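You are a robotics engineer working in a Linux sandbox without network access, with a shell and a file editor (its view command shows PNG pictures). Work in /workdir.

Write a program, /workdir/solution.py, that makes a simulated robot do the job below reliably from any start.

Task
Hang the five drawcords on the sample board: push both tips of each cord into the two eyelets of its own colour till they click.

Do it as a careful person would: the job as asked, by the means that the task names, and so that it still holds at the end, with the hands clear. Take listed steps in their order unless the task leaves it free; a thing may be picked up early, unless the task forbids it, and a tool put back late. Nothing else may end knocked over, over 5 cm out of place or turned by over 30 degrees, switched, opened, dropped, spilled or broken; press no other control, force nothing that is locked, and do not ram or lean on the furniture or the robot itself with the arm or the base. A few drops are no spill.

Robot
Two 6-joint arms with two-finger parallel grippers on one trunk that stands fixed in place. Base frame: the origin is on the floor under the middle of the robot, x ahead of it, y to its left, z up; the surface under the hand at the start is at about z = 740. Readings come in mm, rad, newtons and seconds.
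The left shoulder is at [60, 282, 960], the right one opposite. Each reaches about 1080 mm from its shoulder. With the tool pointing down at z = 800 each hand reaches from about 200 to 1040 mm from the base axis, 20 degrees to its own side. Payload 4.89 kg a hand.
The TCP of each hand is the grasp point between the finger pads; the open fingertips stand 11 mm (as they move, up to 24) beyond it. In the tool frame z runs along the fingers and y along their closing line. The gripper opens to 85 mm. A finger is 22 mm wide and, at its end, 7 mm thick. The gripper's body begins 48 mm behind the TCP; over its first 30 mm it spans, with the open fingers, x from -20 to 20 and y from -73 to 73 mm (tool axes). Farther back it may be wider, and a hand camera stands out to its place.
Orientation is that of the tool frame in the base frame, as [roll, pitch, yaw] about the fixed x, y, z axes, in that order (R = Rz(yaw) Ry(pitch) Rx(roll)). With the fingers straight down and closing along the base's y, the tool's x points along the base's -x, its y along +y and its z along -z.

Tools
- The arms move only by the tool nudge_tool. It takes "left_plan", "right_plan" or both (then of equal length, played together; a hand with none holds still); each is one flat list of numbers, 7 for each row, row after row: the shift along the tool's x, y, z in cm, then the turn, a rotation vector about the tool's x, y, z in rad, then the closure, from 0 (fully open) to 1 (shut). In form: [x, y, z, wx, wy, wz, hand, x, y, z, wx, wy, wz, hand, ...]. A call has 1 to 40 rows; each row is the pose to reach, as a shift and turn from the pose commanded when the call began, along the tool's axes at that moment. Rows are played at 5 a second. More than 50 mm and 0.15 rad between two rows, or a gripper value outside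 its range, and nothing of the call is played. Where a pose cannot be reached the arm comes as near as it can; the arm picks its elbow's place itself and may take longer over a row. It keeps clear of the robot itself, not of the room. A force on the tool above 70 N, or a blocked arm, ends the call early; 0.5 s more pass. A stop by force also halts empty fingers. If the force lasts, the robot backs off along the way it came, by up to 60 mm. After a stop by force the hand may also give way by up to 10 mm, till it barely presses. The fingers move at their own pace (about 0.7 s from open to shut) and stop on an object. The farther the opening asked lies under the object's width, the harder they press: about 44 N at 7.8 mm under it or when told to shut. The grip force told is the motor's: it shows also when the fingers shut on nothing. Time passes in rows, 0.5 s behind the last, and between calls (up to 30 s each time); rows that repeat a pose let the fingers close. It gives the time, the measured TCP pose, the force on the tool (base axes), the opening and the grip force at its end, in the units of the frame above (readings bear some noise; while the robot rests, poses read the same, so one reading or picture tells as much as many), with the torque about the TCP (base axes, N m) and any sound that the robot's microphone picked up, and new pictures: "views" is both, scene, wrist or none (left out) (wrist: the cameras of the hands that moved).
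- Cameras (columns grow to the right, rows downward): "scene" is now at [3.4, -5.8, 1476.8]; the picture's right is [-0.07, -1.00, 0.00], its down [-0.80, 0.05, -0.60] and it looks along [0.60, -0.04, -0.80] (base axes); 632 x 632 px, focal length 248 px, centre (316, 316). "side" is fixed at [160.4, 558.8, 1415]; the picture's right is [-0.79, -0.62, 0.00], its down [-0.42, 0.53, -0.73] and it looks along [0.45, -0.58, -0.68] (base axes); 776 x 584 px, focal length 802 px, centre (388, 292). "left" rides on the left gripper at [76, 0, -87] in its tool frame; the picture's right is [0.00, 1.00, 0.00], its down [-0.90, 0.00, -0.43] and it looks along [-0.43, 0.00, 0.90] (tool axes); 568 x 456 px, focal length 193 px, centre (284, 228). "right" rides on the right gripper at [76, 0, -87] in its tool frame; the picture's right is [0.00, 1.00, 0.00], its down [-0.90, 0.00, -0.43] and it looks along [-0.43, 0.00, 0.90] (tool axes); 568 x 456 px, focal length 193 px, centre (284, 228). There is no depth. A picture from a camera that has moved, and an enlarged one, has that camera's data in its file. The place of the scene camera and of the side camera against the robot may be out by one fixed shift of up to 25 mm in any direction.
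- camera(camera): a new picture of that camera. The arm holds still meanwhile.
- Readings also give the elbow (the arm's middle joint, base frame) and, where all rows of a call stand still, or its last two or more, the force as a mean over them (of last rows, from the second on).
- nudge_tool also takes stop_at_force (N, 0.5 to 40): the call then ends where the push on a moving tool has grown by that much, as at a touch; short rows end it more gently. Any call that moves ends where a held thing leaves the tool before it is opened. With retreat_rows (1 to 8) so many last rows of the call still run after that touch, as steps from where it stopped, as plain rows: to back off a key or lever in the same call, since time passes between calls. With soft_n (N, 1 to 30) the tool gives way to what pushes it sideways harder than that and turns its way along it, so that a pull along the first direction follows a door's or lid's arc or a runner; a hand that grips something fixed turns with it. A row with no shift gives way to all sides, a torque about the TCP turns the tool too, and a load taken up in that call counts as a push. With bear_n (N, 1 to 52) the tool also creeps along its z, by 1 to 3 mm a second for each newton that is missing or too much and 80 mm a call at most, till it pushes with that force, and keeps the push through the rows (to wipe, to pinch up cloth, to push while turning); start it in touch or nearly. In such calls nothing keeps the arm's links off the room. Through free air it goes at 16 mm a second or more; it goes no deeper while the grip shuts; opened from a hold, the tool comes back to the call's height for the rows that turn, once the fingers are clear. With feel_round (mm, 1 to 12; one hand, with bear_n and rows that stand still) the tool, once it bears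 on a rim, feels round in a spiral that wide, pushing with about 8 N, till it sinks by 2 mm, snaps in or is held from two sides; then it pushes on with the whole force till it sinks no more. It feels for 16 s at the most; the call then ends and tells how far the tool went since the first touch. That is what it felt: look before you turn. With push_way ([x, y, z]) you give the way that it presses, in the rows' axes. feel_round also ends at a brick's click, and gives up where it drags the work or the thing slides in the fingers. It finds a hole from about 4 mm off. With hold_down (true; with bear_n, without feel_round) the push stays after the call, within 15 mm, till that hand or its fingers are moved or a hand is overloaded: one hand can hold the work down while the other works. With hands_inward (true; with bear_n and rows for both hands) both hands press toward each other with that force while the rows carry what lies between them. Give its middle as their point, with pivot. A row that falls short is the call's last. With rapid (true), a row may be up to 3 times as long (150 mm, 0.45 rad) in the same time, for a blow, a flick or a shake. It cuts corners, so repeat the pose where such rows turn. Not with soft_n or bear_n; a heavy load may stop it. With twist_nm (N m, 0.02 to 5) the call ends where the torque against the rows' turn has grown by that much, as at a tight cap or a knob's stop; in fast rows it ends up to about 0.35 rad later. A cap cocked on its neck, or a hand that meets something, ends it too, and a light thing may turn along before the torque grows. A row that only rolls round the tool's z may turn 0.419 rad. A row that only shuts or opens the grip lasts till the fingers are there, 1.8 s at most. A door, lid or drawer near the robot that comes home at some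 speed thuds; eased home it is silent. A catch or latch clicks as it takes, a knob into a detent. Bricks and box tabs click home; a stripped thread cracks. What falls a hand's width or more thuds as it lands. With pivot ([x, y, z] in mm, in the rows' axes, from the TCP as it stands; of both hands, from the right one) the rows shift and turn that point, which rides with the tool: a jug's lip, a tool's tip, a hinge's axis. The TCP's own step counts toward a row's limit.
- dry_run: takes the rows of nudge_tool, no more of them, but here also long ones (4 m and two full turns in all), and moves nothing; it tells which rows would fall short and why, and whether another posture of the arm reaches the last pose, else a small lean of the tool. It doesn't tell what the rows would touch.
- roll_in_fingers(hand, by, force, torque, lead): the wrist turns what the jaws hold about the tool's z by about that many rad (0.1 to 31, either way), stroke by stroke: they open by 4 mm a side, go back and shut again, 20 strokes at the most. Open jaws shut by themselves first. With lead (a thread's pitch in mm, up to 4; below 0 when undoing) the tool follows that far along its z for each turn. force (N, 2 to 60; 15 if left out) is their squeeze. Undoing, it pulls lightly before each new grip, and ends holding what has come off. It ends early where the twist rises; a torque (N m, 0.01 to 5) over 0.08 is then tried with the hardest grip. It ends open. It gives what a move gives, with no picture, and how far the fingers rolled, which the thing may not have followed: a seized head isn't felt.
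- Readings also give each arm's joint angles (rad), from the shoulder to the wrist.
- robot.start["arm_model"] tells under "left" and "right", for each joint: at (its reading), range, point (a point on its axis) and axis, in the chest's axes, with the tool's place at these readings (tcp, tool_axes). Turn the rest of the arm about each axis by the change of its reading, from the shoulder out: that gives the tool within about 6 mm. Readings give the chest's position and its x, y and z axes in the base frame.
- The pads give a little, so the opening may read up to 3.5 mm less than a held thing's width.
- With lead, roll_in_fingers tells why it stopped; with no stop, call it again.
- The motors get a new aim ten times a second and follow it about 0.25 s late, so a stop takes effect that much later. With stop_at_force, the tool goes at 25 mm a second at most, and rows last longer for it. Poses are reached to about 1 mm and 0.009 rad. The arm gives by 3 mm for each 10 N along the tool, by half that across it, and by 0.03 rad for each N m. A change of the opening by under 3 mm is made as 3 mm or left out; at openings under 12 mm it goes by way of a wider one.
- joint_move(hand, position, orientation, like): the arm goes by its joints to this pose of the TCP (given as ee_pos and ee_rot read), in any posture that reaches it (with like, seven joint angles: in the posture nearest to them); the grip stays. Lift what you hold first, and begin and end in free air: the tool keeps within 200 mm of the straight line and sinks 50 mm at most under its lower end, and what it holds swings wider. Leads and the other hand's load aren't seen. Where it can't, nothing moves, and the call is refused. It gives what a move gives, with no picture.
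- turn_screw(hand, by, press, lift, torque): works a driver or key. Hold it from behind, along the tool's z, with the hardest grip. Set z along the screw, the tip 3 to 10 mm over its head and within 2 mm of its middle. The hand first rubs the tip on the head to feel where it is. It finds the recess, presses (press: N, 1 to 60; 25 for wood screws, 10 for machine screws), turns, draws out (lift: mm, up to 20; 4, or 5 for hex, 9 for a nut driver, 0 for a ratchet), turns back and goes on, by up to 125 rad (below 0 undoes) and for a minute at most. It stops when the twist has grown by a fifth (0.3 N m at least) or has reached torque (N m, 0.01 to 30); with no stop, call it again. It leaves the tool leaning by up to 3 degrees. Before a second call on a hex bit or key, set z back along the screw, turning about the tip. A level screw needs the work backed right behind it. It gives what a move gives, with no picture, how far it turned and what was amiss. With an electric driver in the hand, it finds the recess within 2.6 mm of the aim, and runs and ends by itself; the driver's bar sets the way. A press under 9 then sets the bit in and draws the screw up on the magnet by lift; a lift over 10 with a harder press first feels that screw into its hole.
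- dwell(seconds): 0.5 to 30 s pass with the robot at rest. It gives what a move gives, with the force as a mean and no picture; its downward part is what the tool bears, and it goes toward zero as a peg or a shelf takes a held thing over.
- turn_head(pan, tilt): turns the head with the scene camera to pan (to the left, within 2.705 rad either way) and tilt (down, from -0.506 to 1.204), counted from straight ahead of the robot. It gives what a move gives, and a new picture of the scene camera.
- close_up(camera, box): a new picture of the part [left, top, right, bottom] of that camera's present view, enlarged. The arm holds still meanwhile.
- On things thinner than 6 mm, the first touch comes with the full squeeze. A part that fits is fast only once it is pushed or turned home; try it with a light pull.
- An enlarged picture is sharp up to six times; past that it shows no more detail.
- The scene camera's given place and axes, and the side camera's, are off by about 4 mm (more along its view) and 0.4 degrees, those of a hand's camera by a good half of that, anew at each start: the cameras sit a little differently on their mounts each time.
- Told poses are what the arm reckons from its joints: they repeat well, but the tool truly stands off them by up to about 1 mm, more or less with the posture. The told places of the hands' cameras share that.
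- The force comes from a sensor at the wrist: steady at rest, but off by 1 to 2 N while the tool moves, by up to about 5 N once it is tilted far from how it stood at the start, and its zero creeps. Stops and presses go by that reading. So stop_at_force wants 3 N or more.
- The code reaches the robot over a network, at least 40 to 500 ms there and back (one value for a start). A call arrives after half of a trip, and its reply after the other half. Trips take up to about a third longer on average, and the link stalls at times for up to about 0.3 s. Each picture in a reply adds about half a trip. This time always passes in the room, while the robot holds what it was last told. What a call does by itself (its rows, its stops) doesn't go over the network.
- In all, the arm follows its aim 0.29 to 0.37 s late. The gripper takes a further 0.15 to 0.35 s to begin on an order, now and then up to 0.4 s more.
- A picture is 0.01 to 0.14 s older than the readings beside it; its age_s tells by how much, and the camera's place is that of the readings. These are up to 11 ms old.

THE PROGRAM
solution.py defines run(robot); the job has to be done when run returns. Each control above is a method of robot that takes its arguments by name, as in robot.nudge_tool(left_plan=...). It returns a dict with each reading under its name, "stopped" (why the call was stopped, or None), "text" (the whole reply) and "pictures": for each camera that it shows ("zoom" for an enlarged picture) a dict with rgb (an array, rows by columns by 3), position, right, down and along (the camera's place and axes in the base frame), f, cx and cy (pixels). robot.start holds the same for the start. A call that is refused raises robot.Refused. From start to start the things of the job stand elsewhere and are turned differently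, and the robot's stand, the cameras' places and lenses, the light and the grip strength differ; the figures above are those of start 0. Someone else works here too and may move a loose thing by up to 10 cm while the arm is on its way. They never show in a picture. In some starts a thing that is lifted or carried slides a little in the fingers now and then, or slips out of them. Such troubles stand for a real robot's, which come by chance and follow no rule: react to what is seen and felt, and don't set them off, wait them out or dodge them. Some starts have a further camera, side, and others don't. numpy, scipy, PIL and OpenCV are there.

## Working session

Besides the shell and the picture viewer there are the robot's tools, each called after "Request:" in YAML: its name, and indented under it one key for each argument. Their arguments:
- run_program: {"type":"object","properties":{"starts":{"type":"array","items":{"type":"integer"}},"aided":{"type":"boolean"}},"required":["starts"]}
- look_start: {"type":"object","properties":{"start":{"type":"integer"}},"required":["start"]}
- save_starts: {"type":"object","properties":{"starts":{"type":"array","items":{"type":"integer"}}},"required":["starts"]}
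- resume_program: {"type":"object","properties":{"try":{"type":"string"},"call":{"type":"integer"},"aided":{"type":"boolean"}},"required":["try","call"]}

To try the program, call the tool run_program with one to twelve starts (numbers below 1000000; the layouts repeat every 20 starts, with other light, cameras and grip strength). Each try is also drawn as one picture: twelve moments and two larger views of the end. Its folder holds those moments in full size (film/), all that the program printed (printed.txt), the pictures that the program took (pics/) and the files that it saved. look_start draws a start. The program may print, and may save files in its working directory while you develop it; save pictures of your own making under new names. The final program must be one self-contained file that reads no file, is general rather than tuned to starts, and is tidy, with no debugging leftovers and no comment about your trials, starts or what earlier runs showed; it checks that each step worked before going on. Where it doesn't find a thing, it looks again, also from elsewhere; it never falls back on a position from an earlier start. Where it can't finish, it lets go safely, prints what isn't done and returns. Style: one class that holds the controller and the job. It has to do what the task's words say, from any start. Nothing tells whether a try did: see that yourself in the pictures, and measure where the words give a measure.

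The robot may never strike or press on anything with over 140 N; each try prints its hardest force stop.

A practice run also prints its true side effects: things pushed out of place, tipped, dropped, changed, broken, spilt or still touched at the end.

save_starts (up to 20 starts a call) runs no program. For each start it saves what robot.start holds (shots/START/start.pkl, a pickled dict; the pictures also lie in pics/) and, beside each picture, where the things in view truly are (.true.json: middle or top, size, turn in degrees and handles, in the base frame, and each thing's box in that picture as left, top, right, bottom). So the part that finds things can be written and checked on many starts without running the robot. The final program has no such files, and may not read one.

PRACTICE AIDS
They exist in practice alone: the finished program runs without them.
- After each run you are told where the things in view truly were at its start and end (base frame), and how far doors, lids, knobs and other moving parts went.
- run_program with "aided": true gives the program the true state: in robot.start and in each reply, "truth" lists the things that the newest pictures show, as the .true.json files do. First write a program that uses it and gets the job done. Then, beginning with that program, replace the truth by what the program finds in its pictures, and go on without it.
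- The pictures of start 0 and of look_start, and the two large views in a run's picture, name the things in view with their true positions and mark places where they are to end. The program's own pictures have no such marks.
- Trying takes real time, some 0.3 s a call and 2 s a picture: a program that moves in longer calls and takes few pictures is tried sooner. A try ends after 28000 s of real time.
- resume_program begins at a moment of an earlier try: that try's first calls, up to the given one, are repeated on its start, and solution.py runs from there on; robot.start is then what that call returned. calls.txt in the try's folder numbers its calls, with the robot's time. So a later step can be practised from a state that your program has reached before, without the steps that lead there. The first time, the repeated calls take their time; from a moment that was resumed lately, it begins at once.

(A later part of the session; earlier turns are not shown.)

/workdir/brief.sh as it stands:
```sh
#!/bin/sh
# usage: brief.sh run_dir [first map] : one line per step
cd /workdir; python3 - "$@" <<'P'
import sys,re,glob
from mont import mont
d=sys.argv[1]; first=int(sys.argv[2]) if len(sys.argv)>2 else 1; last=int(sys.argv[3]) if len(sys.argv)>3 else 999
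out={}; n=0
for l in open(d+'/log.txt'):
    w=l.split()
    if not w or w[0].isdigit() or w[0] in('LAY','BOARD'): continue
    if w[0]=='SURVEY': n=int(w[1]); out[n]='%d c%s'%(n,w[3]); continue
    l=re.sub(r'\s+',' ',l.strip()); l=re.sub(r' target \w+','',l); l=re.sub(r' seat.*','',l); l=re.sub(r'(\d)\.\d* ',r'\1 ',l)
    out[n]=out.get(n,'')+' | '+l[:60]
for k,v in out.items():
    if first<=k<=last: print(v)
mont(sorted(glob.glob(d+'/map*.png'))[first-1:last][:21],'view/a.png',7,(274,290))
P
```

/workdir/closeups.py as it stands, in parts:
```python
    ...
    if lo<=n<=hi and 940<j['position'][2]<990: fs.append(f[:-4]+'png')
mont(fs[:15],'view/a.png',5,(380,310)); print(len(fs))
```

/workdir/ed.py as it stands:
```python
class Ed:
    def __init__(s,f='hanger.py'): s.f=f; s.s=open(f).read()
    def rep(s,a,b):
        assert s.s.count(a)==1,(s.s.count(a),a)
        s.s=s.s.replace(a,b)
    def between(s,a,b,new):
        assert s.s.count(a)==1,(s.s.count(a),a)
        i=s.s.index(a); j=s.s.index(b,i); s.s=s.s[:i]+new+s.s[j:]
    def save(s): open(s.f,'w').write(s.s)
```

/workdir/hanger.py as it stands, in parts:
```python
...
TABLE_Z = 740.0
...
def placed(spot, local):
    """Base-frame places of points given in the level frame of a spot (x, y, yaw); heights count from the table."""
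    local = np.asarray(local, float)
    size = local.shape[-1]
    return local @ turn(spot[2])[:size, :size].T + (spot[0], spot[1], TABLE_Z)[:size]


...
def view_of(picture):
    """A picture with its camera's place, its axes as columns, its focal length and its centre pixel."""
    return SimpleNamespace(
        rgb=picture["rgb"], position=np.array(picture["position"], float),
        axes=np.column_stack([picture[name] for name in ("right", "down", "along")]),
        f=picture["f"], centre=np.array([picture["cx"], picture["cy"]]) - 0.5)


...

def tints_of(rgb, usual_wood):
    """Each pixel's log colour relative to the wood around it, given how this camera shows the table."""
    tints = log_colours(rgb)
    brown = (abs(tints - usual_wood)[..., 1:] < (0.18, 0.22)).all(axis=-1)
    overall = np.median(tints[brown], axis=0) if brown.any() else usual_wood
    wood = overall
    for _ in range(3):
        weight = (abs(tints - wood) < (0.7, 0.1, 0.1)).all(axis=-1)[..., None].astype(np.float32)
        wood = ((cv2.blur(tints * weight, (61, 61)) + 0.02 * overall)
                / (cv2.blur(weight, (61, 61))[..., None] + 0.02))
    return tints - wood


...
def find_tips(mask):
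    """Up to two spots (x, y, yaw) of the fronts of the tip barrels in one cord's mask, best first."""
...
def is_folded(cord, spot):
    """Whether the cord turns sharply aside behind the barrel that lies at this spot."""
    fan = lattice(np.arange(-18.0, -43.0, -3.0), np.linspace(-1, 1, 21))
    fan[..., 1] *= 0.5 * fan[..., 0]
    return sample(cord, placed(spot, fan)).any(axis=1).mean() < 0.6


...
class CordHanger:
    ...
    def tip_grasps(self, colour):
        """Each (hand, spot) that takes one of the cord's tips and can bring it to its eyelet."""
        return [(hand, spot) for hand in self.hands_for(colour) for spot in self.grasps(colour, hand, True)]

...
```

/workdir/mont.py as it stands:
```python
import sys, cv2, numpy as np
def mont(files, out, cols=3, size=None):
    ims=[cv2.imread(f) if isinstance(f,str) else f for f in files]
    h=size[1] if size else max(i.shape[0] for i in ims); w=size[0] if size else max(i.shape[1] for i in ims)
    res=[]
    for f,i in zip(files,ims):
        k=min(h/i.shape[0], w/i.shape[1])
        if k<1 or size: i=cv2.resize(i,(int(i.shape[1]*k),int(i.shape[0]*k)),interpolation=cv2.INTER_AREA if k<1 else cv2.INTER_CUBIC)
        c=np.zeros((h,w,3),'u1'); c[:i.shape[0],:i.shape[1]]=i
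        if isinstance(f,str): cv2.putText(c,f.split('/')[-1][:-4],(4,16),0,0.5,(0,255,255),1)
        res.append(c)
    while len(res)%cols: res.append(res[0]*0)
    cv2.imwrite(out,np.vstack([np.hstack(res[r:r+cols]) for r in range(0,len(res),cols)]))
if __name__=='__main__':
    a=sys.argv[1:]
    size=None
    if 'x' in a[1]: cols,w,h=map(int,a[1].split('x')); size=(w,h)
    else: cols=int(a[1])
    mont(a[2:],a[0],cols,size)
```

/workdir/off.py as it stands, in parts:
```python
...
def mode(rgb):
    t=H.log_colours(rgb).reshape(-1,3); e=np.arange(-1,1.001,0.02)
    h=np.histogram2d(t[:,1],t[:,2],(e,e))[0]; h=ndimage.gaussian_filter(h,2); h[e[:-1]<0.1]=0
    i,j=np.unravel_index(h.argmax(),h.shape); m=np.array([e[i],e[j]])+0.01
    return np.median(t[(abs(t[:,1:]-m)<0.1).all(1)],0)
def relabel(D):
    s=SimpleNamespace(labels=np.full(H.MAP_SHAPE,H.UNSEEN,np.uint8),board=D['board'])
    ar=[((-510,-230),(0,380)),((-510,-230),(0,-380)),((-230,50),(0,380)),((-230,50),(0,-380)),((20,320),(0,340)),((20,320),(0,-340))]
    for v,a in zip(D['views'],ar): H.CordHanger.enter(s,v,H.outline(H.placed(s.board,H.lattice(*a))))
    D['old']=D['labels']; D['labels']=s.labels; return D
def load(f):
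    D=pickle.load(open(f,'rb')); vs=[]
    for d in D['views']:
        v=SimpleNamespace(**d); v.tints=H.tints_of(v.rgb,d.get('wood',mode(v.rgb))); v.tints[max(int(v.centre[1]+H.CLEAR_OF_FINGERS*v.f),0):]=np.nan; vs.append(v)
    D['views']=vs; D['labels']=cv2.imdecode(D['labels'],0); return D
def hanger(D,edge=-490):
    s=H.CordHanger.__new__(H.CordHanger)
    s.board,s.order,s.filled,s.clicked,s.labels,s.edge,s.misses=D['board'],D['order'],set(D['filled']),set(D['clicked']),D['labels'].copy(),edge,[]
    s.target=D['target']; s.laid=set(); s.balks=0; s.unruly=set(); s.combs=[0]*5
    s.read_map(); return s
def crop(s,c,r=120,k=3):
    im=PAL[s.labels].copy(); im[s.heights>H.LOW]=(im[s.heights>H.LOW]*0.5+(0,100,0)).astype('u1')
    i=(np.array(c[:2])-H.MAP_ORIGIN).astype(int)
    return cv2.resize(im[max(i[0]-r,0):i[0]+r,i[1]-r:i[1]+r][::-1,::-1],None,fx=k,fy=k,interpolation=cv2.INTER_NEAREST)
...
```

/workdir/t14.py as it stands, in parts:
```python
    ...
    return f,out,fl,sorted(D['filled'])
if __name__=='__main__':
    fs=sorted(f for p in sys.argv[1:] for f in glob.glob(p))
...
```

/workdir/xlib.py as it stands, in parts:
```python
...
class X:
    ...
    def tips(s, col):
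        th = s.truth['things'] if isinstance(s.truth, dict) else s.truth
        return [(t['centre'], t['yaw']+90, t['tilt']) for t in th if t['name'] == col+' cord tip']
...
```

```bash
cd /workdir && for n in 238 269 363 370 335; do echo == $n; ./brief.sh runs/064_start$n | cut -c1-210; done
```

```text
== 238
1 c14 | PICK left yellow [524 143 -1.22] pinch
2 c32 | PICK left red [654 51 0.43] tip | PLUG left 0 True t 4.5
3 c51 | FREE red 0 [-175 -119.] -103 | PICK left red [569 21 -1.79] tip | PLUG left 1 True t 4.9
4 c68 | PICK right white [ 579 -132 1.57] pinch
5 c87 | PICK right blue [ 503 -121 1.4] pinch
6 c106 | PICK left yellow [357 10 1.52] tip | PLUG left 2 True t 4.6
7 c125 | FREE yellow 2 [-199 -113.] -122 | PICK left yellow [550 -55 -2.13] tip | PLUG left 3 True t 4.7
8 c142 | PICK right black [ 486 -193 0.35] pinch
9 c160 | PICK right blue [ 301 -191 2 ] tip | SETBACK the blue cord can't be taken where it was seen
10 c170 | PICK left black [445 33 0.] pinch
11 c188 | PICK right blue [ 301 -191 2.01] tip | SETBACK a move was stopped: stopped in row 5 (right hand): t
12 c201 | PICK right blue [ 378 -304 0.17] pinch
13 c219 | PICK right blue [ 529 -283 0.19] tip | PLUG right 4 True t 4.5
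14 c238 | FREE blue 4 [-143 -142.] -84 | PICK right blue [ 596 -162 -1.46] tip | PLUG right 5 True t 4.5
15 c255 | PICK right white [375 59 3.73] tip | PLUG right 6 True t 4.2
16 c275 | FREE white 6 [-11 -68.] -20 | COMB right 6 | UNFOLD True | end [-309 -140.]
== 269
1 c14 | PICK left yellow [449 216 1.22] pinch
2 c33 | PICK left red [600 106 -0.22] tip | PLUG left 0 True t 3.6
3 c52 | FREE red 0 [-191 -110.] -108 | PICK left red [504 78 -1.88] tip | PLUG left 1 True t 4.0
4 c69 | PICK right blue [416 -40 1.22] pinch
5 c87 | PICK left white [501 -10 1.57] pinch
6 c105 | PICK right black [488 -72 0.87] pinch
7 c123 | PICK left yellow [289 72 1 ] tip | PLUG left 2 True t 4.2
8 c142 | FREE yellow 2 [-207 -109.] -111 | PICK left yellow [489 -0 -1.94] tip | PLUG left 3 True t 4.0
9 c159 | PICK right blue [ 485 -225 0 ] tip | PLUG right 4 True t 4.0
10 c178 | FREE blue 4 [-205 -113.] -113 | PICK right blue [491 -84 -1.97] tip | PLUG right 5 True t 4.1
11 c195 | PICK left white [434 176 -1.34] tip | PLUG left 6 True t 3.8
12 c214 | FREE white 6 [-183 -122.] -99 | PICK right white [ 510 -172 -1.73] tip | PLUG right 7 True t 4.1
13 c231 | PICK right black [ 280 -142 2.25] tip | SETBACK the black cord can't be taken where it was seen
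14 c241 | PICK right black [ 280 -142 2.24] tip | SETBACK the black cord's tip can't be taken as it lies
15 c255 | PICK right black [ 372 -244 0.] pinch
16 c273 | PICK right black [ 458 -181 0.47] tip | PLUG right 8 True t 3.6
== 363
1 c14 | PICK left yellow [503 245 1.57] pinch
2 c33 | PICK left red [613 101 0.51] tip | PLUG left 0 True t 4.1
3 c52 | FREE red 0 [-187 -118.] -107 | PICK left red [508 69 -1.87] tip | PLUG left 1 True t 4.0
4 c69 | PICK right white [445 -44 -1.22] pinch
5 c88 | PICK left yellow [306 -4 1.47] tip | PLUG left 2 True t 4.3
6 c107 | FREE yellow 2 [-190 -123.] -109 | PICK left yellow [507 -16 -1 ] tip | PLUG left 3 True t 4.0
7 c124 | PICK right black [ 509 -215 1.57] pinch
8 c142 | PICK right blue [639 -71 0.49] tip | PLUG right 4 True t 4.2
9 c161 | FREE blue 4 [ -90 -129.] -66 | PICK right blue [ 595 -102 -1.15] tip | PLUG right 5 True t 4.3
10 c178 | PICK right white [332 74 3 ] tip | SETBACK the white cord can't be taken where it was seen
11 c188 | PICK right white [332 73 3.39] tip | SIGHT yaw 194 h 5 tilt -1 | PLUG right 6 True t 4.2
12 c216 | PICK right black [ 327 -214 0.] pinch
13 c238 | COMB right 6 | UNFOLD True | end [-310 -141.]
14 c263 | FREE white 6 [-147 -179.] -91 | PICK right white [ 544 -233 0 ] tip | SIGHT yaw -91 h 5 tilt 3 | PLUG right 7 True t 4.5 | UNFOLD True
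15 c294 | PICK right black [423 20 -1.13] tip | PLUG right 8 True t 4.1
16 c313 | FREE black 8 [-225 -107.] -121 | PICK right black [ 474 -241 -2.11] tip | PLUG right 9 True t 4.4
== 370
1 c14 | PICK left yellow [480 123 2.27] pinch
2 c33 | PICK left red [567 106 0.22] tip | PLUG left 0 True t 4.3
3 c52 | FREE red 0 [-183 -118.] -110 | PICK right yellow [ 322 -138 0.] pinch
4 c71 | FREE red 0 [-182 -117.] -109 | COMB left 0 | UNFOLD True | end [-311 -138.]
5 c96 | FREE red 0 [-113 -165.] -77 | PICK left red [573 22 -0 ] tip | SETBACK the red cord's tip can't be taken as it lies
6 c110 | FREE red 0 [-113 -165.] -78 | PICK left red [573 22 -0 ] tip | SETBACK the red cord's tip can't be taken as it lies
7 c124 | FREE red 0 [-113 -165.] -77 | COMB left 0 | UNFOLD True | end [-220 -96.]
8 c152 | FREE red 0 [-254 -141.] -135 | PICK left red [446 42 -0 ] tip | SIGHT yaw -138 h 3 tilt 6 | PLUG left 1 True t 6.4 | UNFOLD True
9 c184 | PICK right blue [456 -94 1.4] pinch
10 c202 | PICK right white [518 -42 1.4] pinch
11 c220 | PICK right yellow [ 395 -226 -1.42] tip | PLUG right 2 True t 4.1
12 c239 | FREE yellow 2 [-120 -122.] -64 | PICK left yellow [563 -15 -1.13] tip | PLUG left 3 True t 4.0
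13 c256 | PICK right blue [425 28 -0.91] tip | PLUG right 4 True t 4.3
14 c275 | FREE blue 4 [-212 -110.] -118 | PICK right blue [485 -83 -2.06] tip | PLUG right 5 True t 4.2
15 c292 | PICK right black [ 500 -202 1.22] pinch
16 c310 | PICK right white [ 437 -212 1.01] tip | PLUG right 6 True t 4.3
== 335
1 c17 | PICK left yellow [447 139 -0.87] pinch
2 c38 | PICK left red [561 86 0.19] tip | PLUG left 0 True t 3.6
3 c60 | FREE red 0 [-188 -115.] -109 | PICK left red [507 72 -1 ] tip | PLUG left 1 True t 3.8
4 c80 | PICK right blue [448 -94 1.4] pinch
5 c102 | PICK left yellow [291 -2 1.67] tip | PLUG left 2 True t 3.7
6 c124 | FREE yellow 2 [-192 -115.] -102 | PICK left yellow [502 -6 -1.78] tip | PLUG left 3 True t 3.7
7 c144 | PICK right blue [347 77 3.43] tip | PLUG right 4 True t 3.8
8 c167 | FREE blue 4 [-211 -112.] -115 | PICK right blue [486 -85 -2.01] tip | PLUG right 5 True t 3.8
9 c187 | PICK right black [ 488 -189 1.22] pinch
10 c208 | PICK right white [ 911 -123 0.] pinch
11 c226 | PICK right white [ 423 -338 0 ] tip | SIGHT yaw 51 h 6 tilt -2 | PLUG right 6 True t 5.8
12 c254 | PICK right black [ 323 -213 -0.] pinch
13 c276 | COMB right 6 | UNFOLD True | end [-312 -140.]
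14 c303 | FREE white 6 [-264 -38.] 168 | PICK right white [ 436 -107 -0 ] tip | SETBACK the white cord's tip can't be taken as it lies
15 c317 | FREE white 6 [-263 -38.] 166 | PICK right white [ 436 -107 -0 ] tip | SETBACK the white cord's tip can't be taken as it lies
16 c331 | FREE white 6 [-263 -38.] 165 | COMB right 6 | UNFOLD True | end [-215 -93.]
```

```bash
cd /workdir && python3 - <<'E'
from off import *
ims=[]
for f,c in (('238/miss09',(301,-191)),('269/miss13',(280,-142)),('363/miss10',(332,74))):
    for g in (f.replace('miss','map'),f):
        im=cv2.imread(f'runs/064_start{g}.png'); r=949-(c[0]-150)-60; k=1099-(c[1]+550)-130
        ims.append(cv2.resize(np.pad(im,((200,200),(200,200),(0,0)))[r+80:r+320,k+80:k+320],None,fx=2,fy=2,interpolation=0))
mont(ims,'view/a.png',6,(320,320))
E
ls runs/064_start238/pics | head -5; grep -n -A8 "SURVEY 9 " runs/064_start238/log.txt | cut -c1-200; cat tv3.py
```

```text
000_left.json
000_left.png
000_right.json
000_right.png
000_scene.json
164:SURVEY 9 call 160 t 357.4 cpu 0.8 filled [0, 1, 2, 3] clicked 4 edge -499.0 {'blue': 2258, 'white': 2103, 'black': 1793}
165-  PICK right blue [ 301.7  -191.02    2.  ] tip target blue
166-    161 365.0 l 20 [ 469.6   329.9  1121.3    -0.     -0.01    0.01] err [-0.4 -0.1  1.3] F [-0.1, 0.9, -0.5] w 21.5   
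167-    161 365.0 r 20 [ 301.3  -191.7   880.2     2.01   -0.     -0.  ] err [-0.4  -0.68  0.2 ] F [0.6, 0.0, 0.9] w 21.5   
168-  SETBACK the blue cord can't be taken where it was seen
169-    163 367.5 l 1 [ 469.7   329.9  1121.2    -0.     -0.01    0.01] err [ 0.1  0.  -0.1] F [-0.2, 1.4, -0.5] w 21.5   
170-    164 368.8 r 1 [ 301.6  -191.7   880.5     2.01   -0.     -0.  ] err [0. 0. 0.] F [0.9, -0.2, 1.0] w 21.5   
171-    165 373.3 l 17 [ 601.2   114.6  1119.8    -0.      0.25    0.  ] err [ 0.58  0.31 -0.2 ] F [-0.9, -0.9, 1.2] w 21.5   
172-    165 373.3 r 17 [ 600.7  -226.1  1119.6    -0.      0.25   -0.01] err [ 0.11 -0.39 -0.4 ] F [1.4, 0.0, 0.8] w 21.5   
import sys
from off import *
import re
src=open('hanger.py').read().replace("return tips[merits.argmax()] if merits.max() > 6.8 else None","return np.append(tips[merits.argmax()],merits.max())")
G={}; exec(src,G)
ims=[]
for f in sys.argv[1:]:
  for T in tipdata([f]):
    tip=G['fit_tip'](T['views'],T['colour'],T['spot'])
    print(f,len(T['views']),(tip[:3]-(0,0,740),np.degrees(tip[3:5]),tip[5]))
    row=[];row2=[]
    for v in T['views']:
        p=H.placed(T['spot'],(0,0,6.0))
        im,pr=around(v,p,n=260); lab,_=around(v,p,n=260,img=PAL[H.classify(v.tints)])
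        d=np.array([np.cos(tip[3])*np.cos(tip[4]),np.sin(tip[3])*np.cos(tip[4]),np.sin(tip[4])])
        a,b=pr(tip[:3]-14*d),pr(tip[:3]+30*d); cv2.line(im,tuple(a.astype(int)),tuple(b.astype(int)),(0,255,0),1)
        row.append(im); row2.append(lab)
    while len(row)<3: row.append(row[0]*0); row2.append(row[0]*0)
    ims+=row+row2
mont(ims,'view/b.png',6)
```

View /workdir/view/a.png

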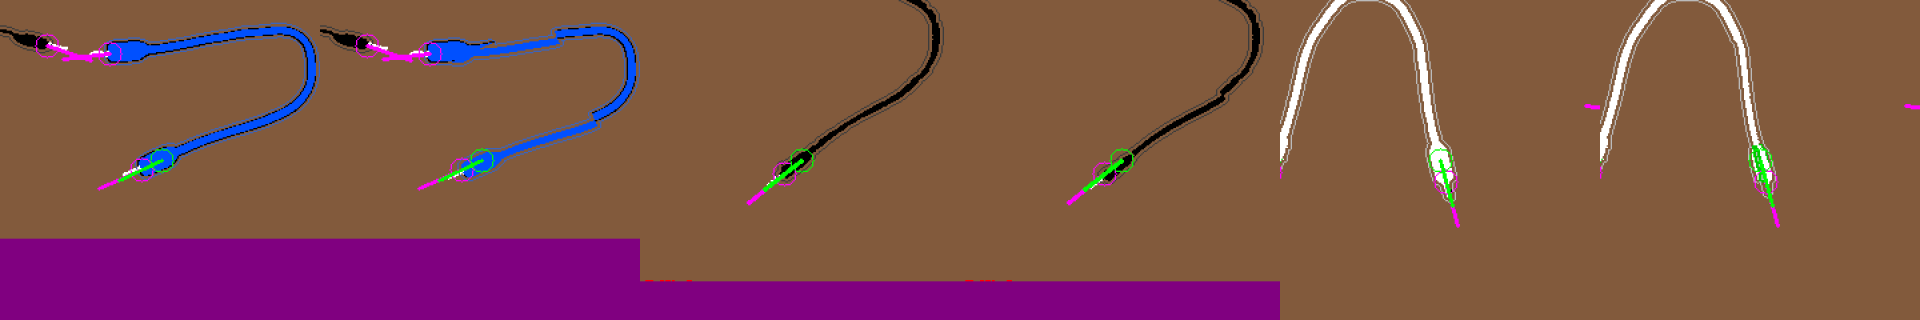

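```bash
cd /workdir && python3 tv3.py runs/064_start269/tip14.pkl runs/064_start370/tip05.pkl runs/064_start335/tip14.pkl runs/064_start363/tip11.pkl; ls runs/064_start269/pics | grep -E '^23[0-9]'
```

```text
runs/064_start269/tip14.pkl 3 (array([ 277.29, -142.87,    8.14]), array([127.6 ,  -2.08]), np.float64(5.806739973271356))
runs/064_start370/tip05.pkl 3 (array([574.41,  20.79,   1.46]), array([263.  ,  44.69]), np.float64(8.097979501245147))
runs/064_start335/tip14.pkl 3 (array([ 436.8 , -110.1 ,   20.44]), array([340.47,  56.76]), np.float64(7.891526149314153))
runs/064_start363/tip11.pkl 3 (array([331.48,  74.32,   6.48]), array([195.53,  -1.38]), np.float64(7.273034091768039))
230_zoom.json
230_zoom.png
231_zoom.json
231_zoom.png
233_zoom.json
233_zoom.png
```

View /workdir/view/b.png

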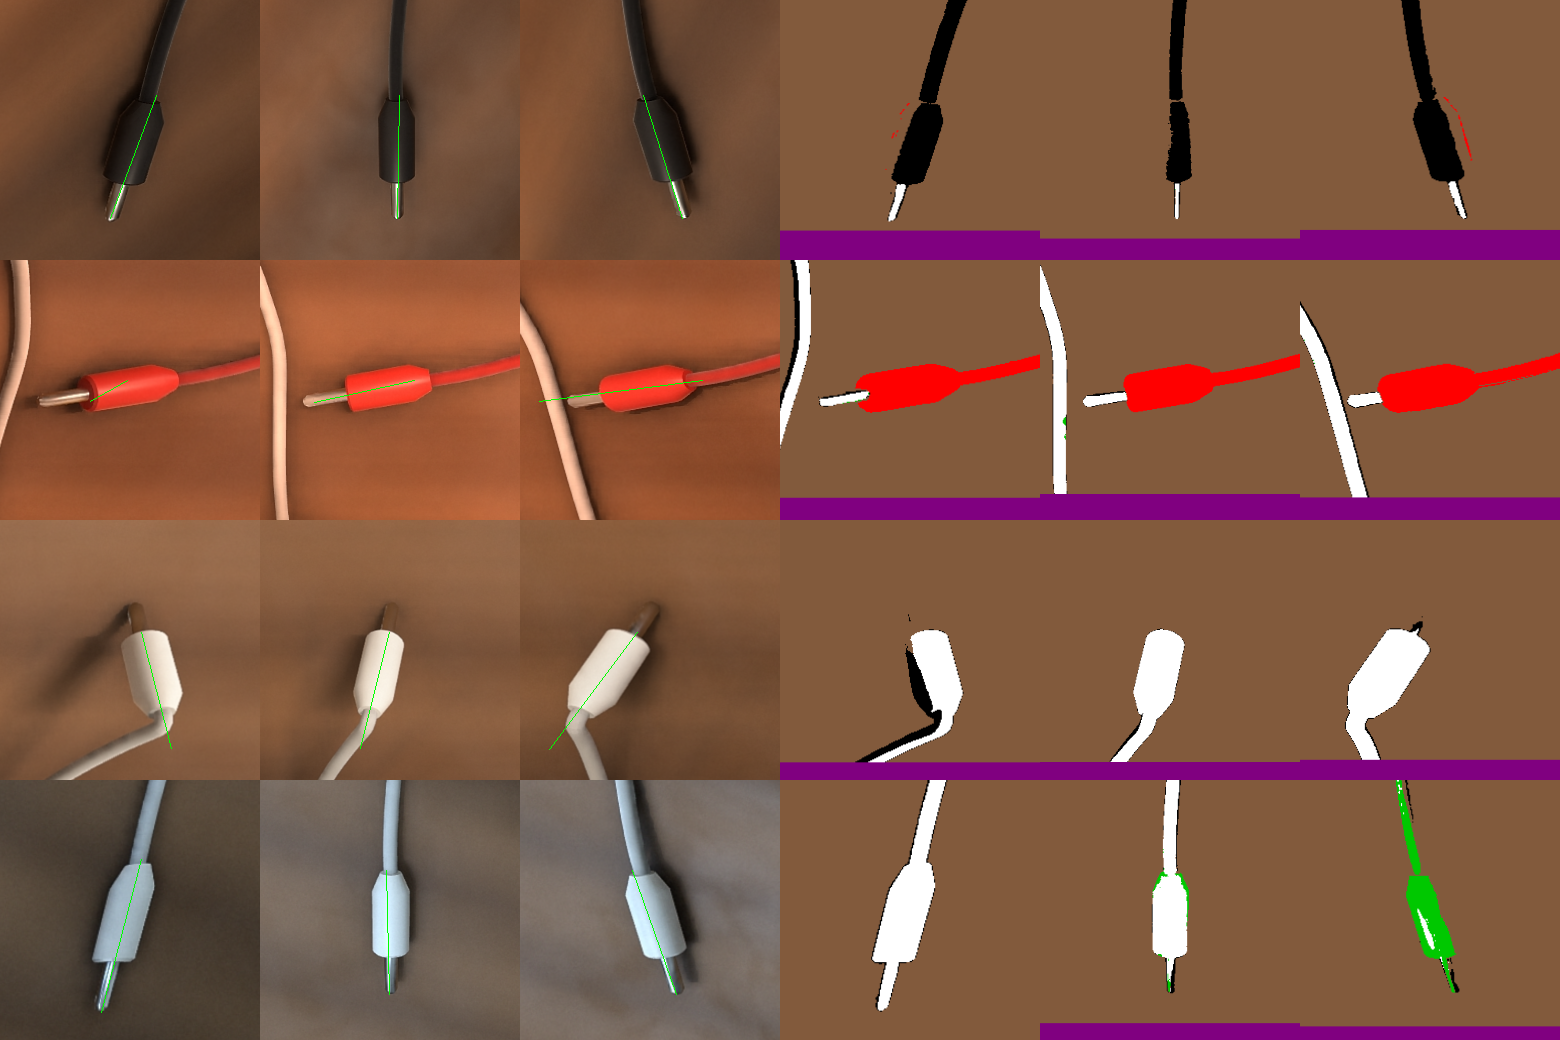

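```bash
cd /workdir && cp hanger.py /tmp/hanger_before.py && python3 - <<'E'
from ed import Ed
e=Ed()
e.rep('''                / (cv2.blur(weight, (61, 61))[..., None] + 0.02))
    return tints - wood
''','''                / (cv2.blur(weight, (61, 61))[..., None] + 0.02))
    sheen = ((wood - usual_wood) @ (0.0, -1.0, 1.0)).clip(0.0, 0.3)  # it pales the wood, but not what lies on it
    return tints - wood + sheen[..., None].astype(np.float32) * np.float32((0.0, -0.25, 0.25))
''')
e.rep('''    # Points on the barrel's axis, on its rim, on the pin and beyond it; each with the depths that count, and a weight.
''','''    # Points on the barrel's axis and rim, on the cord, on the pin and beyond it; with the depths that count and weights.
''')
e.rep('''for x in (5, 8, 11, 14)]''','''for x in (-31, -29, 5, 8, 11, 14)]''')
e.rep('''        return np.mean([gauge(points).clip(marks[:, 3], marks[:, 4]) @ marks[:, 5] for gauge in gauges], axis=0)
''','''        fits = [gauge(points).clip(marks[:, 3], marks[:, 4]) @ marks[:, 5] for gauge in gauges]
        return np.mean(fits, axis=0) - 0.3 * (TABLE_Z - 3.0 - points[:, marks[:, 5] > 0, 2].min(axis=1)).clip(0.0)
''')
e.save()
E
cat > t15.py <<'E'
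import sys
from off import *
from multiprocessing import Pool
def mod(f):
    src=open(f).read(); import re
    src=re.sub(r"return tips\[merits.argmax\(\)\] if .*","return np.append(tips[merits.argmax()],merits.max())",src)
    G={}; exec(src,G); return G
A,B=mod('/tmp/hanger_before.py'),mod('hanger.py')
def job(f):
    out=[]
    for T in pickle.load(open(f,'rb')):
        if len(T['views'])<2: continue
        wood=np.median([mode(d['rgb']) for d in pickle.load(open(f.replace('tip','survey'),'rb'))['views'][:4] if (d['position'][1]>-30)==(T.get('hand','r')=='l')] or [0],0) if 0 else None
        sv=pickle.load(open(f.replace('tip','survey'),'rb'))['views']
        m=[mode(d['rgb']) for d in T['views']]; c=[mode(sv[2]['rgb']),mode(sv[3]['rgb'])]
        wood=min(c,key=lambda w:abs((w-np.median(m,0))[1:]).sum()) if 0 else c[0 if T['spot'][1]>0 and T['colour']<2 else 1]
        r=[]
        for G in (A,B):
            vs=[]
            for d in T['views']:
                v=SimpleNamespace(**d); v.tints=G['tints_of'](v.rgb,d.get('wood',wood)); v.tints[max(int(v.centre[1]+H.CLEAR_OF_FINGERS*v.f),0):]=np.nan; vs.append(v)
            t=G['fit_tip'](vs,T['colour'],T['spot']); t[2]-=740; t[3:5]=np.degrees(t[3:5]); r.append(t.round(1))
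        out.append((f,len(vs),*r))
    return out
if __name__=='__main__':
    fs=sorted(f for p in sys.argv[1:] for f in glob.glob(p))
    with Pool(2) as P:
        for o in P.imap(job,fs):
            for f,n,a,b in o:
                d=abs(a-b); d[3]=min(d[3],abs(360-d[3]))
                print(f[5:-4],n,a[2:],b[2:],'DIFF' if (d[:5]>(1.5,1.5,2,6,6)).any() else '')
E
ls runs/05[0-4]*/tip*.pkl runs/06*/tip*.pkl | wc -l; time python3 t15.py 'runs/054*/tip*.pkl' 'runs/06*/tip*.pkl'
```

```text
37
054_start131/tip09 3 [ 5.5 48.3  0.3  8.9] [ 5.6 48.2  0.4  9.2] 
054_start131/tip11 3 [ 10.9 321.1  39.8   9. ] [ 11.  320.6  38.7   9.3] 
054_start131/tip12 3 [ 11.1 323.2  38.1   9. ] [ 11.1 323.1  38.4   9.3] 
054_start131/tip14 3 [  9.6 255.6  27.4   8.7] [  9.6 255.7  26.7   9. ] 
054_start131/tip15 3 [  6.9 260.   14.3   8.7] [  6.9 260.6  13.7   9.1] 
054_start131/tip18 3 [  5.8 108.2  -1.1   8.5] [  5.1 107.6  -0.3   9.2] 
054_start135/tip11 3 [  8.7  72.5 -14.1   8.7] [  8.7  72.4 -13.9   9. ] 
054_start135/tip14 3 [  6.1 155.5   2.6   8.5] [  5.8 155.1   3.    9.1] 
054_start71/tip09 3 [ 6.3 48.1 -0.3  8.9] [ 6.1 48.3  0.3  9.2] 
054_start71/tip11 3 [12.4 -6.  26.3  9. ] [ 12.2 353.6  27.    9.3] 
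054_start75/tip11 3 [ 10.9  74.2 -15.9   6.9] [ 10.6  73.9 -16.7   7.8] 
054_start75/tip14 3 [  6.8 260.9  -2.7   8.5] [  6.6 260.9  -2.4   8.8] 
054_start91/tip16 3 [ 6.5 55.5  1.3  8.5] [ 6.6 55.4  0.3  8.8] 
054_start91/tip38 3 [19.9 90.3  1.8 -0.2] [ 18.7 279.6  -5.8  -0.3] DIFF
054_start91/tip43 3 [ 5.3 48.9  5.7  8. ] [ 6.7 47.5  1.9  8.1] 
054_start91/tip46 3 [  7.4 209.8  -1.9   7.2] [  7.5 210.6  -0.4   7.2] 
054_start91/tip49 3 [ 7.2 48.4  0.1  9. ] [ 6.4 48.2  2.6  9.3] 
054_start91/tip51 3 [12.3 -5.2 24.2  9. ] [ 12.3 354.4  25.7   9.4] 
054_start91/tip56 3 [  5.2 229.4   1.3   8.8] [  7.3 229.8  -2.2   7.9] DIFF
054_start95/tip11 3 [ 11.2  73.2 -16.    6.8] [ 10.7  72.7 -17.1   7.8] 
054_start95/tip12 3 [ 8.4 21.8 -7.6  8.4] [ 8.3 21.7 -8.3  9. ] 
054_start95/tip14 3 [20.7 -3.8 60.5  7.9] [ 25.  178.7 -60.5   8. ] DIFF
054_start95/tip15 3 [20.6 -3.5 60.2  7.9] [ 25.4 175.7 -59.6   7.9] DIFF
054_start95/tip17 3 [ 21.7 149.7 -43.3   8.2] [ 21.4 150.4 -43.    8.6] 
064_start224/tip09 3 [  5.9 221.5   3.    8.5] [  6.1 222.2   1.7   8.8] 
064_start238/tip11 2 [  7.  113.7  -0.1   8.7] [  6.1 113.    1.6   9.3] 
064_start255/tip11 3 [ 10.2  72.2 -13.    8.7] [ 10.2  72.  -12.5   9.1] 
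064_start255/tip14 3 [  7.7 265.8  -0.6   8.6] [  7.5 265.6  -0.3   8.9] 
064_start269/tip14 3 [  8.1 127.7  -1.9   5.8] [  7.5 128.5  -0.6   7.3] 
064_start335/tip11 3 [ 6.8 51.9 -2.2  8.1] [ 6.6 51.6 -1.7  8.9] 
064_start335/tip14 3 [ 20.4 340.5  56.8   7.9] [ 24.6 166.3 -58.9   8.3] DIFF
064_start335/tip15 3 [ 20.2 340.2  57.1   7.9] [ 24.6 166.1 -59.3   8.2] DIFF
064_start363/tip11 3 [  6.5 195.4  -1.4   7.3] [  6.  194.5  -1.3   8.2] 
064_start363/tip14 3 [  5.6 268.3   3.2   8.6] [  5.2 268.1   3.3   8.9] 
064_start370/tip05 3 [  1.5 263.   44.7   8.1] [  5.2 271.1  28.8   8.3] DIFF
064_start370/tip06 3 [  1.7 263.4  44.9   8.1] [  5.3 271.2  29.    8.3] DIFF
064_start370/tip08 3 [  5.  222.4   3.5   8.6] [  5.1 222.7   2.7   8.9] 
real	0m40.786s
user	1m15.867s
sys	0m2.529s
```

```bash
cd /workdir && python3 - <<'E'
from ed import Ed
e=Ed()
e.rep("(TABLE_Z - 3.0 - points[:, marks[:, 5] > 0, 2].min(axis=1))","(TABLE_Z - points[:, marks[:, 5] > 0, 2].min(axis=1))")
e.rep("merits.max() > 6.8","merits.max() > 7.0")
e.save()
E
python3 t15.py 'runs/054*/tip*.pkl' 'runs/06*/tip*.pkl' | grep DIFF; grep -n "Start\|red.*tip" runs/064_start370/printed.txt | head
```

```text
054_start91/tip38 3 [19.9 90.3  1.8 -0.2] [ 18.7 279.6  -5.9  -0.3] DIFF
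054_start91/tip56 3 [  5.2 229.4   1.3   8.8] [  7.3 230.   -2.2   7.9] DIFF
054_start95/tip14 3 [20.7 -3.8 60.5  7.9] [ 25.  178.6 -60.6   8. ] DIFF
054_start95/tip15 3 [20.6 -3.5 60.2  7.9] [ 25.5 175.2 -59.5   7.9] DIFF
064_start335/tip14 3 [ 20.4 340.5  56.8   7.9] [ 24.6 165.8 -58.8   8.3] DIFF
064_start335/tip15 3 [ 20.2 340.2  57.1   7.9] [ 24.7 166.2 -59.2   8.2] DIFF
064_start370/tip05 3 [  1.5 263.   44.7   8.1] [  4.9 274.2  16.2   8.2] DIFF
064_start370/tip06 3 [  1.7 263.4  44.9   8.1] [  5.1 274.7  15.2   8.3] DIFF
1:Setback: the red cord's tip can't be taken as it lies
2:Setback: the red cord's tip can't be taken as it lies
```

```bash
cd /workdir && python3 - <<'E'
from off import *
ims=[]
for r,n,c in (('064_start370',3,0),('064_start238',16,3),('064_start363',12,3),('064_start335',10,3),('064_start335',11,3),('064_start335',12,3)):
    D=relabel(load(f'runs/{r}/survey{n:02d}.pkl')); s=hanger(D)
    t=H.find_tips(s.cords[c]); print(r,n,t,s.tip_grasps(c),[H.is_folded(s.cords[c],np.append(H.placed(k,(-16.,0)),k[2])) for k in t])
    ims.append(crop(s,np.argwhere(s.cords[c]).mean(0)+H.MAP_ORIGIN,160,2))
mont(ims,'view/a.png',3,(560,560))
E
python3 tv3.py runs/054_start91/tip56.pkl
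```

```text
064_start370 3 [array([506.61,  56.45,  -1.87])] [('left', array([511.35,  71.73,  -1.87]))] [np.False_]
064_start238 16 [array([ 729.52, -183.36,   -0.34])] [] [np.False_]
064_start363 12 [array([ 474.05, -193.54,   -2.01])] [('right', array([ 480.89, -179.07,   -2.01]))] [np.False_]
064_start335 10 [array([964.4 , -61.58,   0.35])] [] [np.False_]
064_start335 11 [array([ 433.25, -326.42,    0.9 ]), array([ 481.08, -256.45,    1.26])] [('right', array([ 423.3 , -338.95,    0.9 ])), ('right', array([ 476.15, -271.67,    1.26]))] [np.True_, np.True_]
064_start335 12 [] [] []Traceback (most recent call last):
  File "/workdir/tv3.py", line 10, in <module>
    print(f,len(T['views']),(tip[:3]-(0,0,740),np.degrees(tip[3:5]),tip[5]))
                                                                    ~~~^^^
IndexError: index 5 is out of bounds for axis 0 with size 5
```

View /workdir/view/a.png

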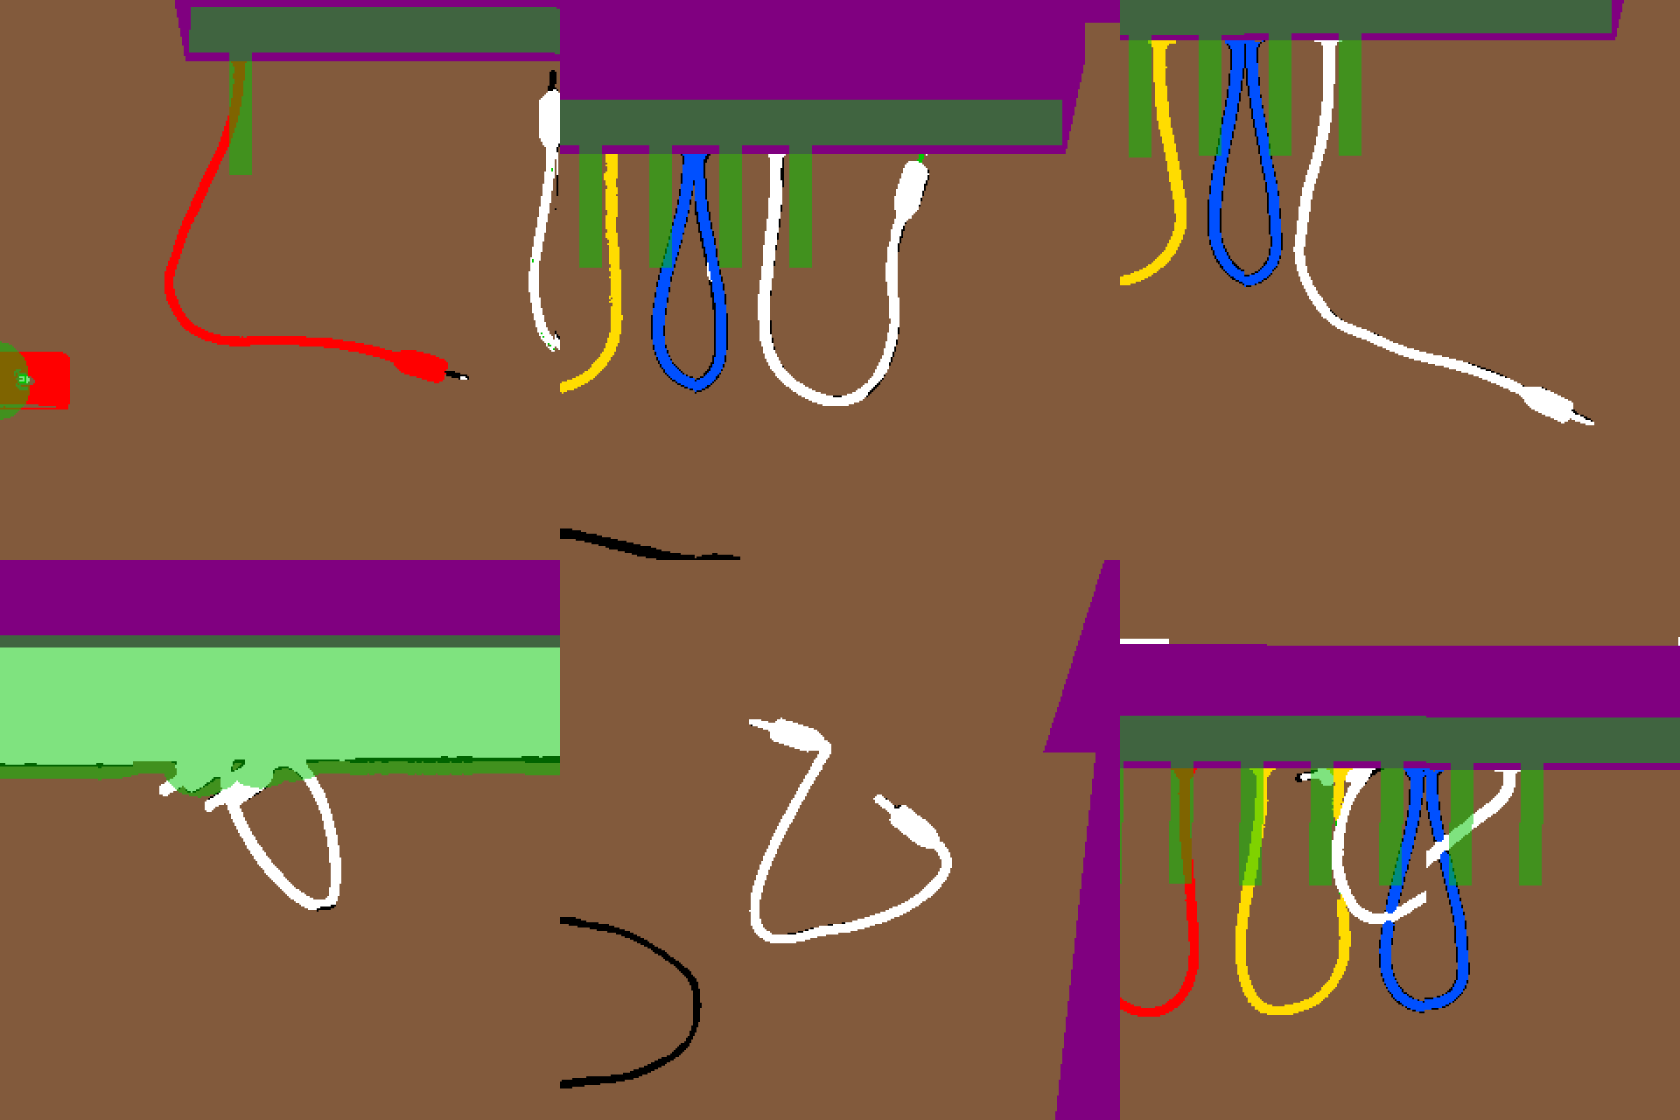

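View /workdir/view/b.png

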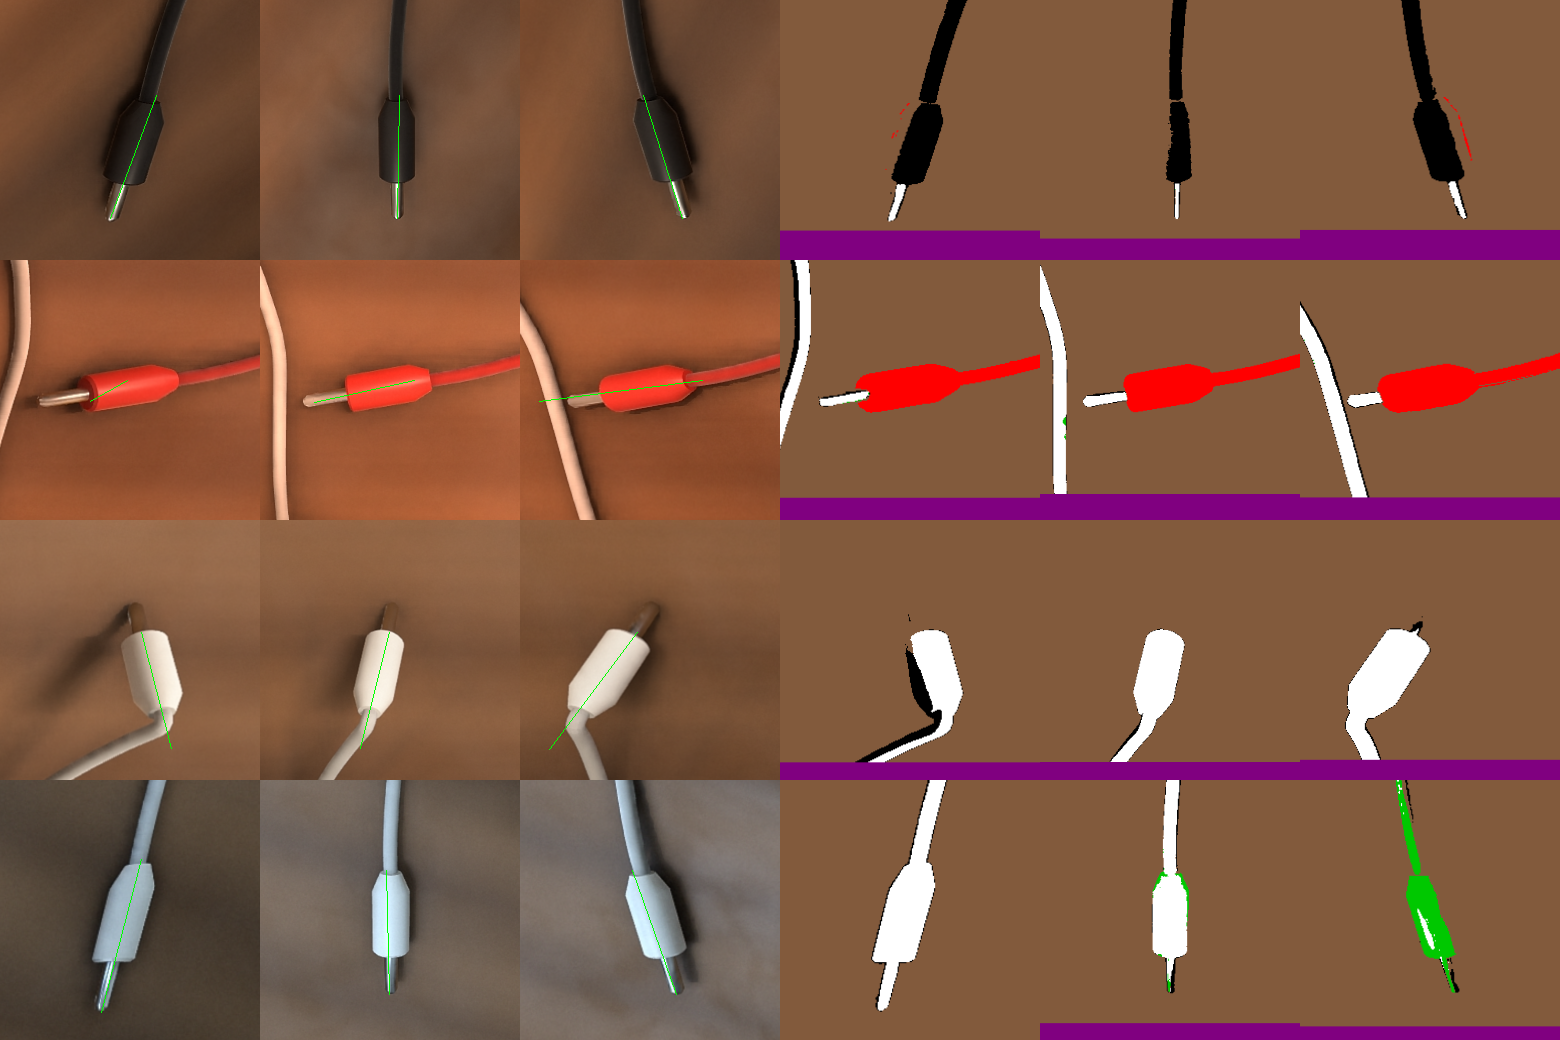

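```bash
cd /workdir && sed -i 's/merits.max() > 6.8/merits.max() > 7.0/' tv3.py && python3 - <<'E'
from off import *
D=load('runs/054_start91/survey56.pkl'); w=mode(D['views'][3]['rgb']); print(w)
T=pickle.load(open('runs/054_start91/tip56.pkl','rb'))
for d in T[0]['views']: d['wood']=np.array([4.6,0.47,-0.49])
pickle.dump(T,open('/tmp/t56.pkl','wb'))
E
python3 tv3.py /tmp/t56.pkl
```

```text
Traceback (most recent call last):
  File "<stdin>", line 2, in <module>
TypeError: 'types.SimpleNamespace' object is not subscriptable
Traceback (most recent call last):
  File "/workdir/tv3.py", line 8, in <module>
    for T in tipdata([f]):
             ~~~~~~~^^^^^
  File "/workdir/off.py", line 35, in tipdata
    for T in pickle.load(open(f,'rb')):
                         ~~~~^^^^^^^^
FileNotFoundError: [Errno 2] No such file or directory: '/tmp/t56.pkl'
```

View /workdir/view/b.png

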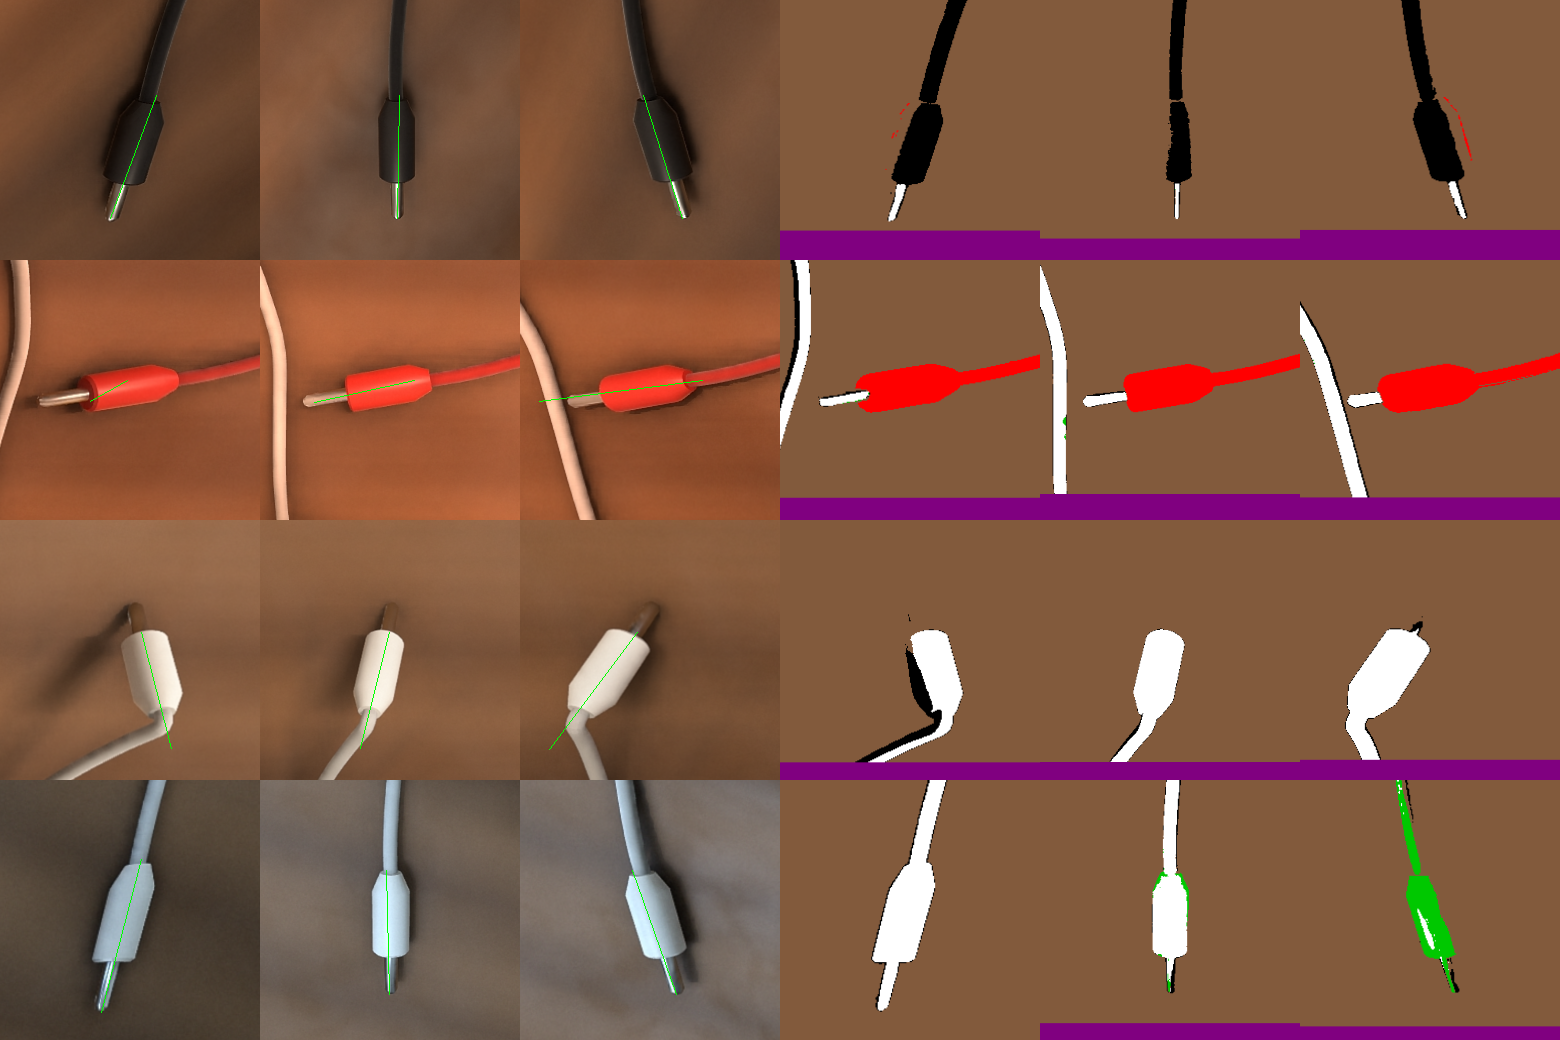

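```bash
cd /workdir && python3 - <<'E'
from off import *
T=pickle.load(open('runs/054_start91/tip56.pkl','rb'))
for d in T[0]['views']: d['wood']=np.array([4.6,0.47,-0.49])
pickle.dump(T,open('/tmp/t56.pkl','wb'))
E
python3 tv3.py /tmp/t56.pkl
```

```text
/tmp/t56.pkl 3 (array([ 493.12, -198.5 ,    5.17]), array([229.29,   1.77]), np.float64(9.104465912561478))
```

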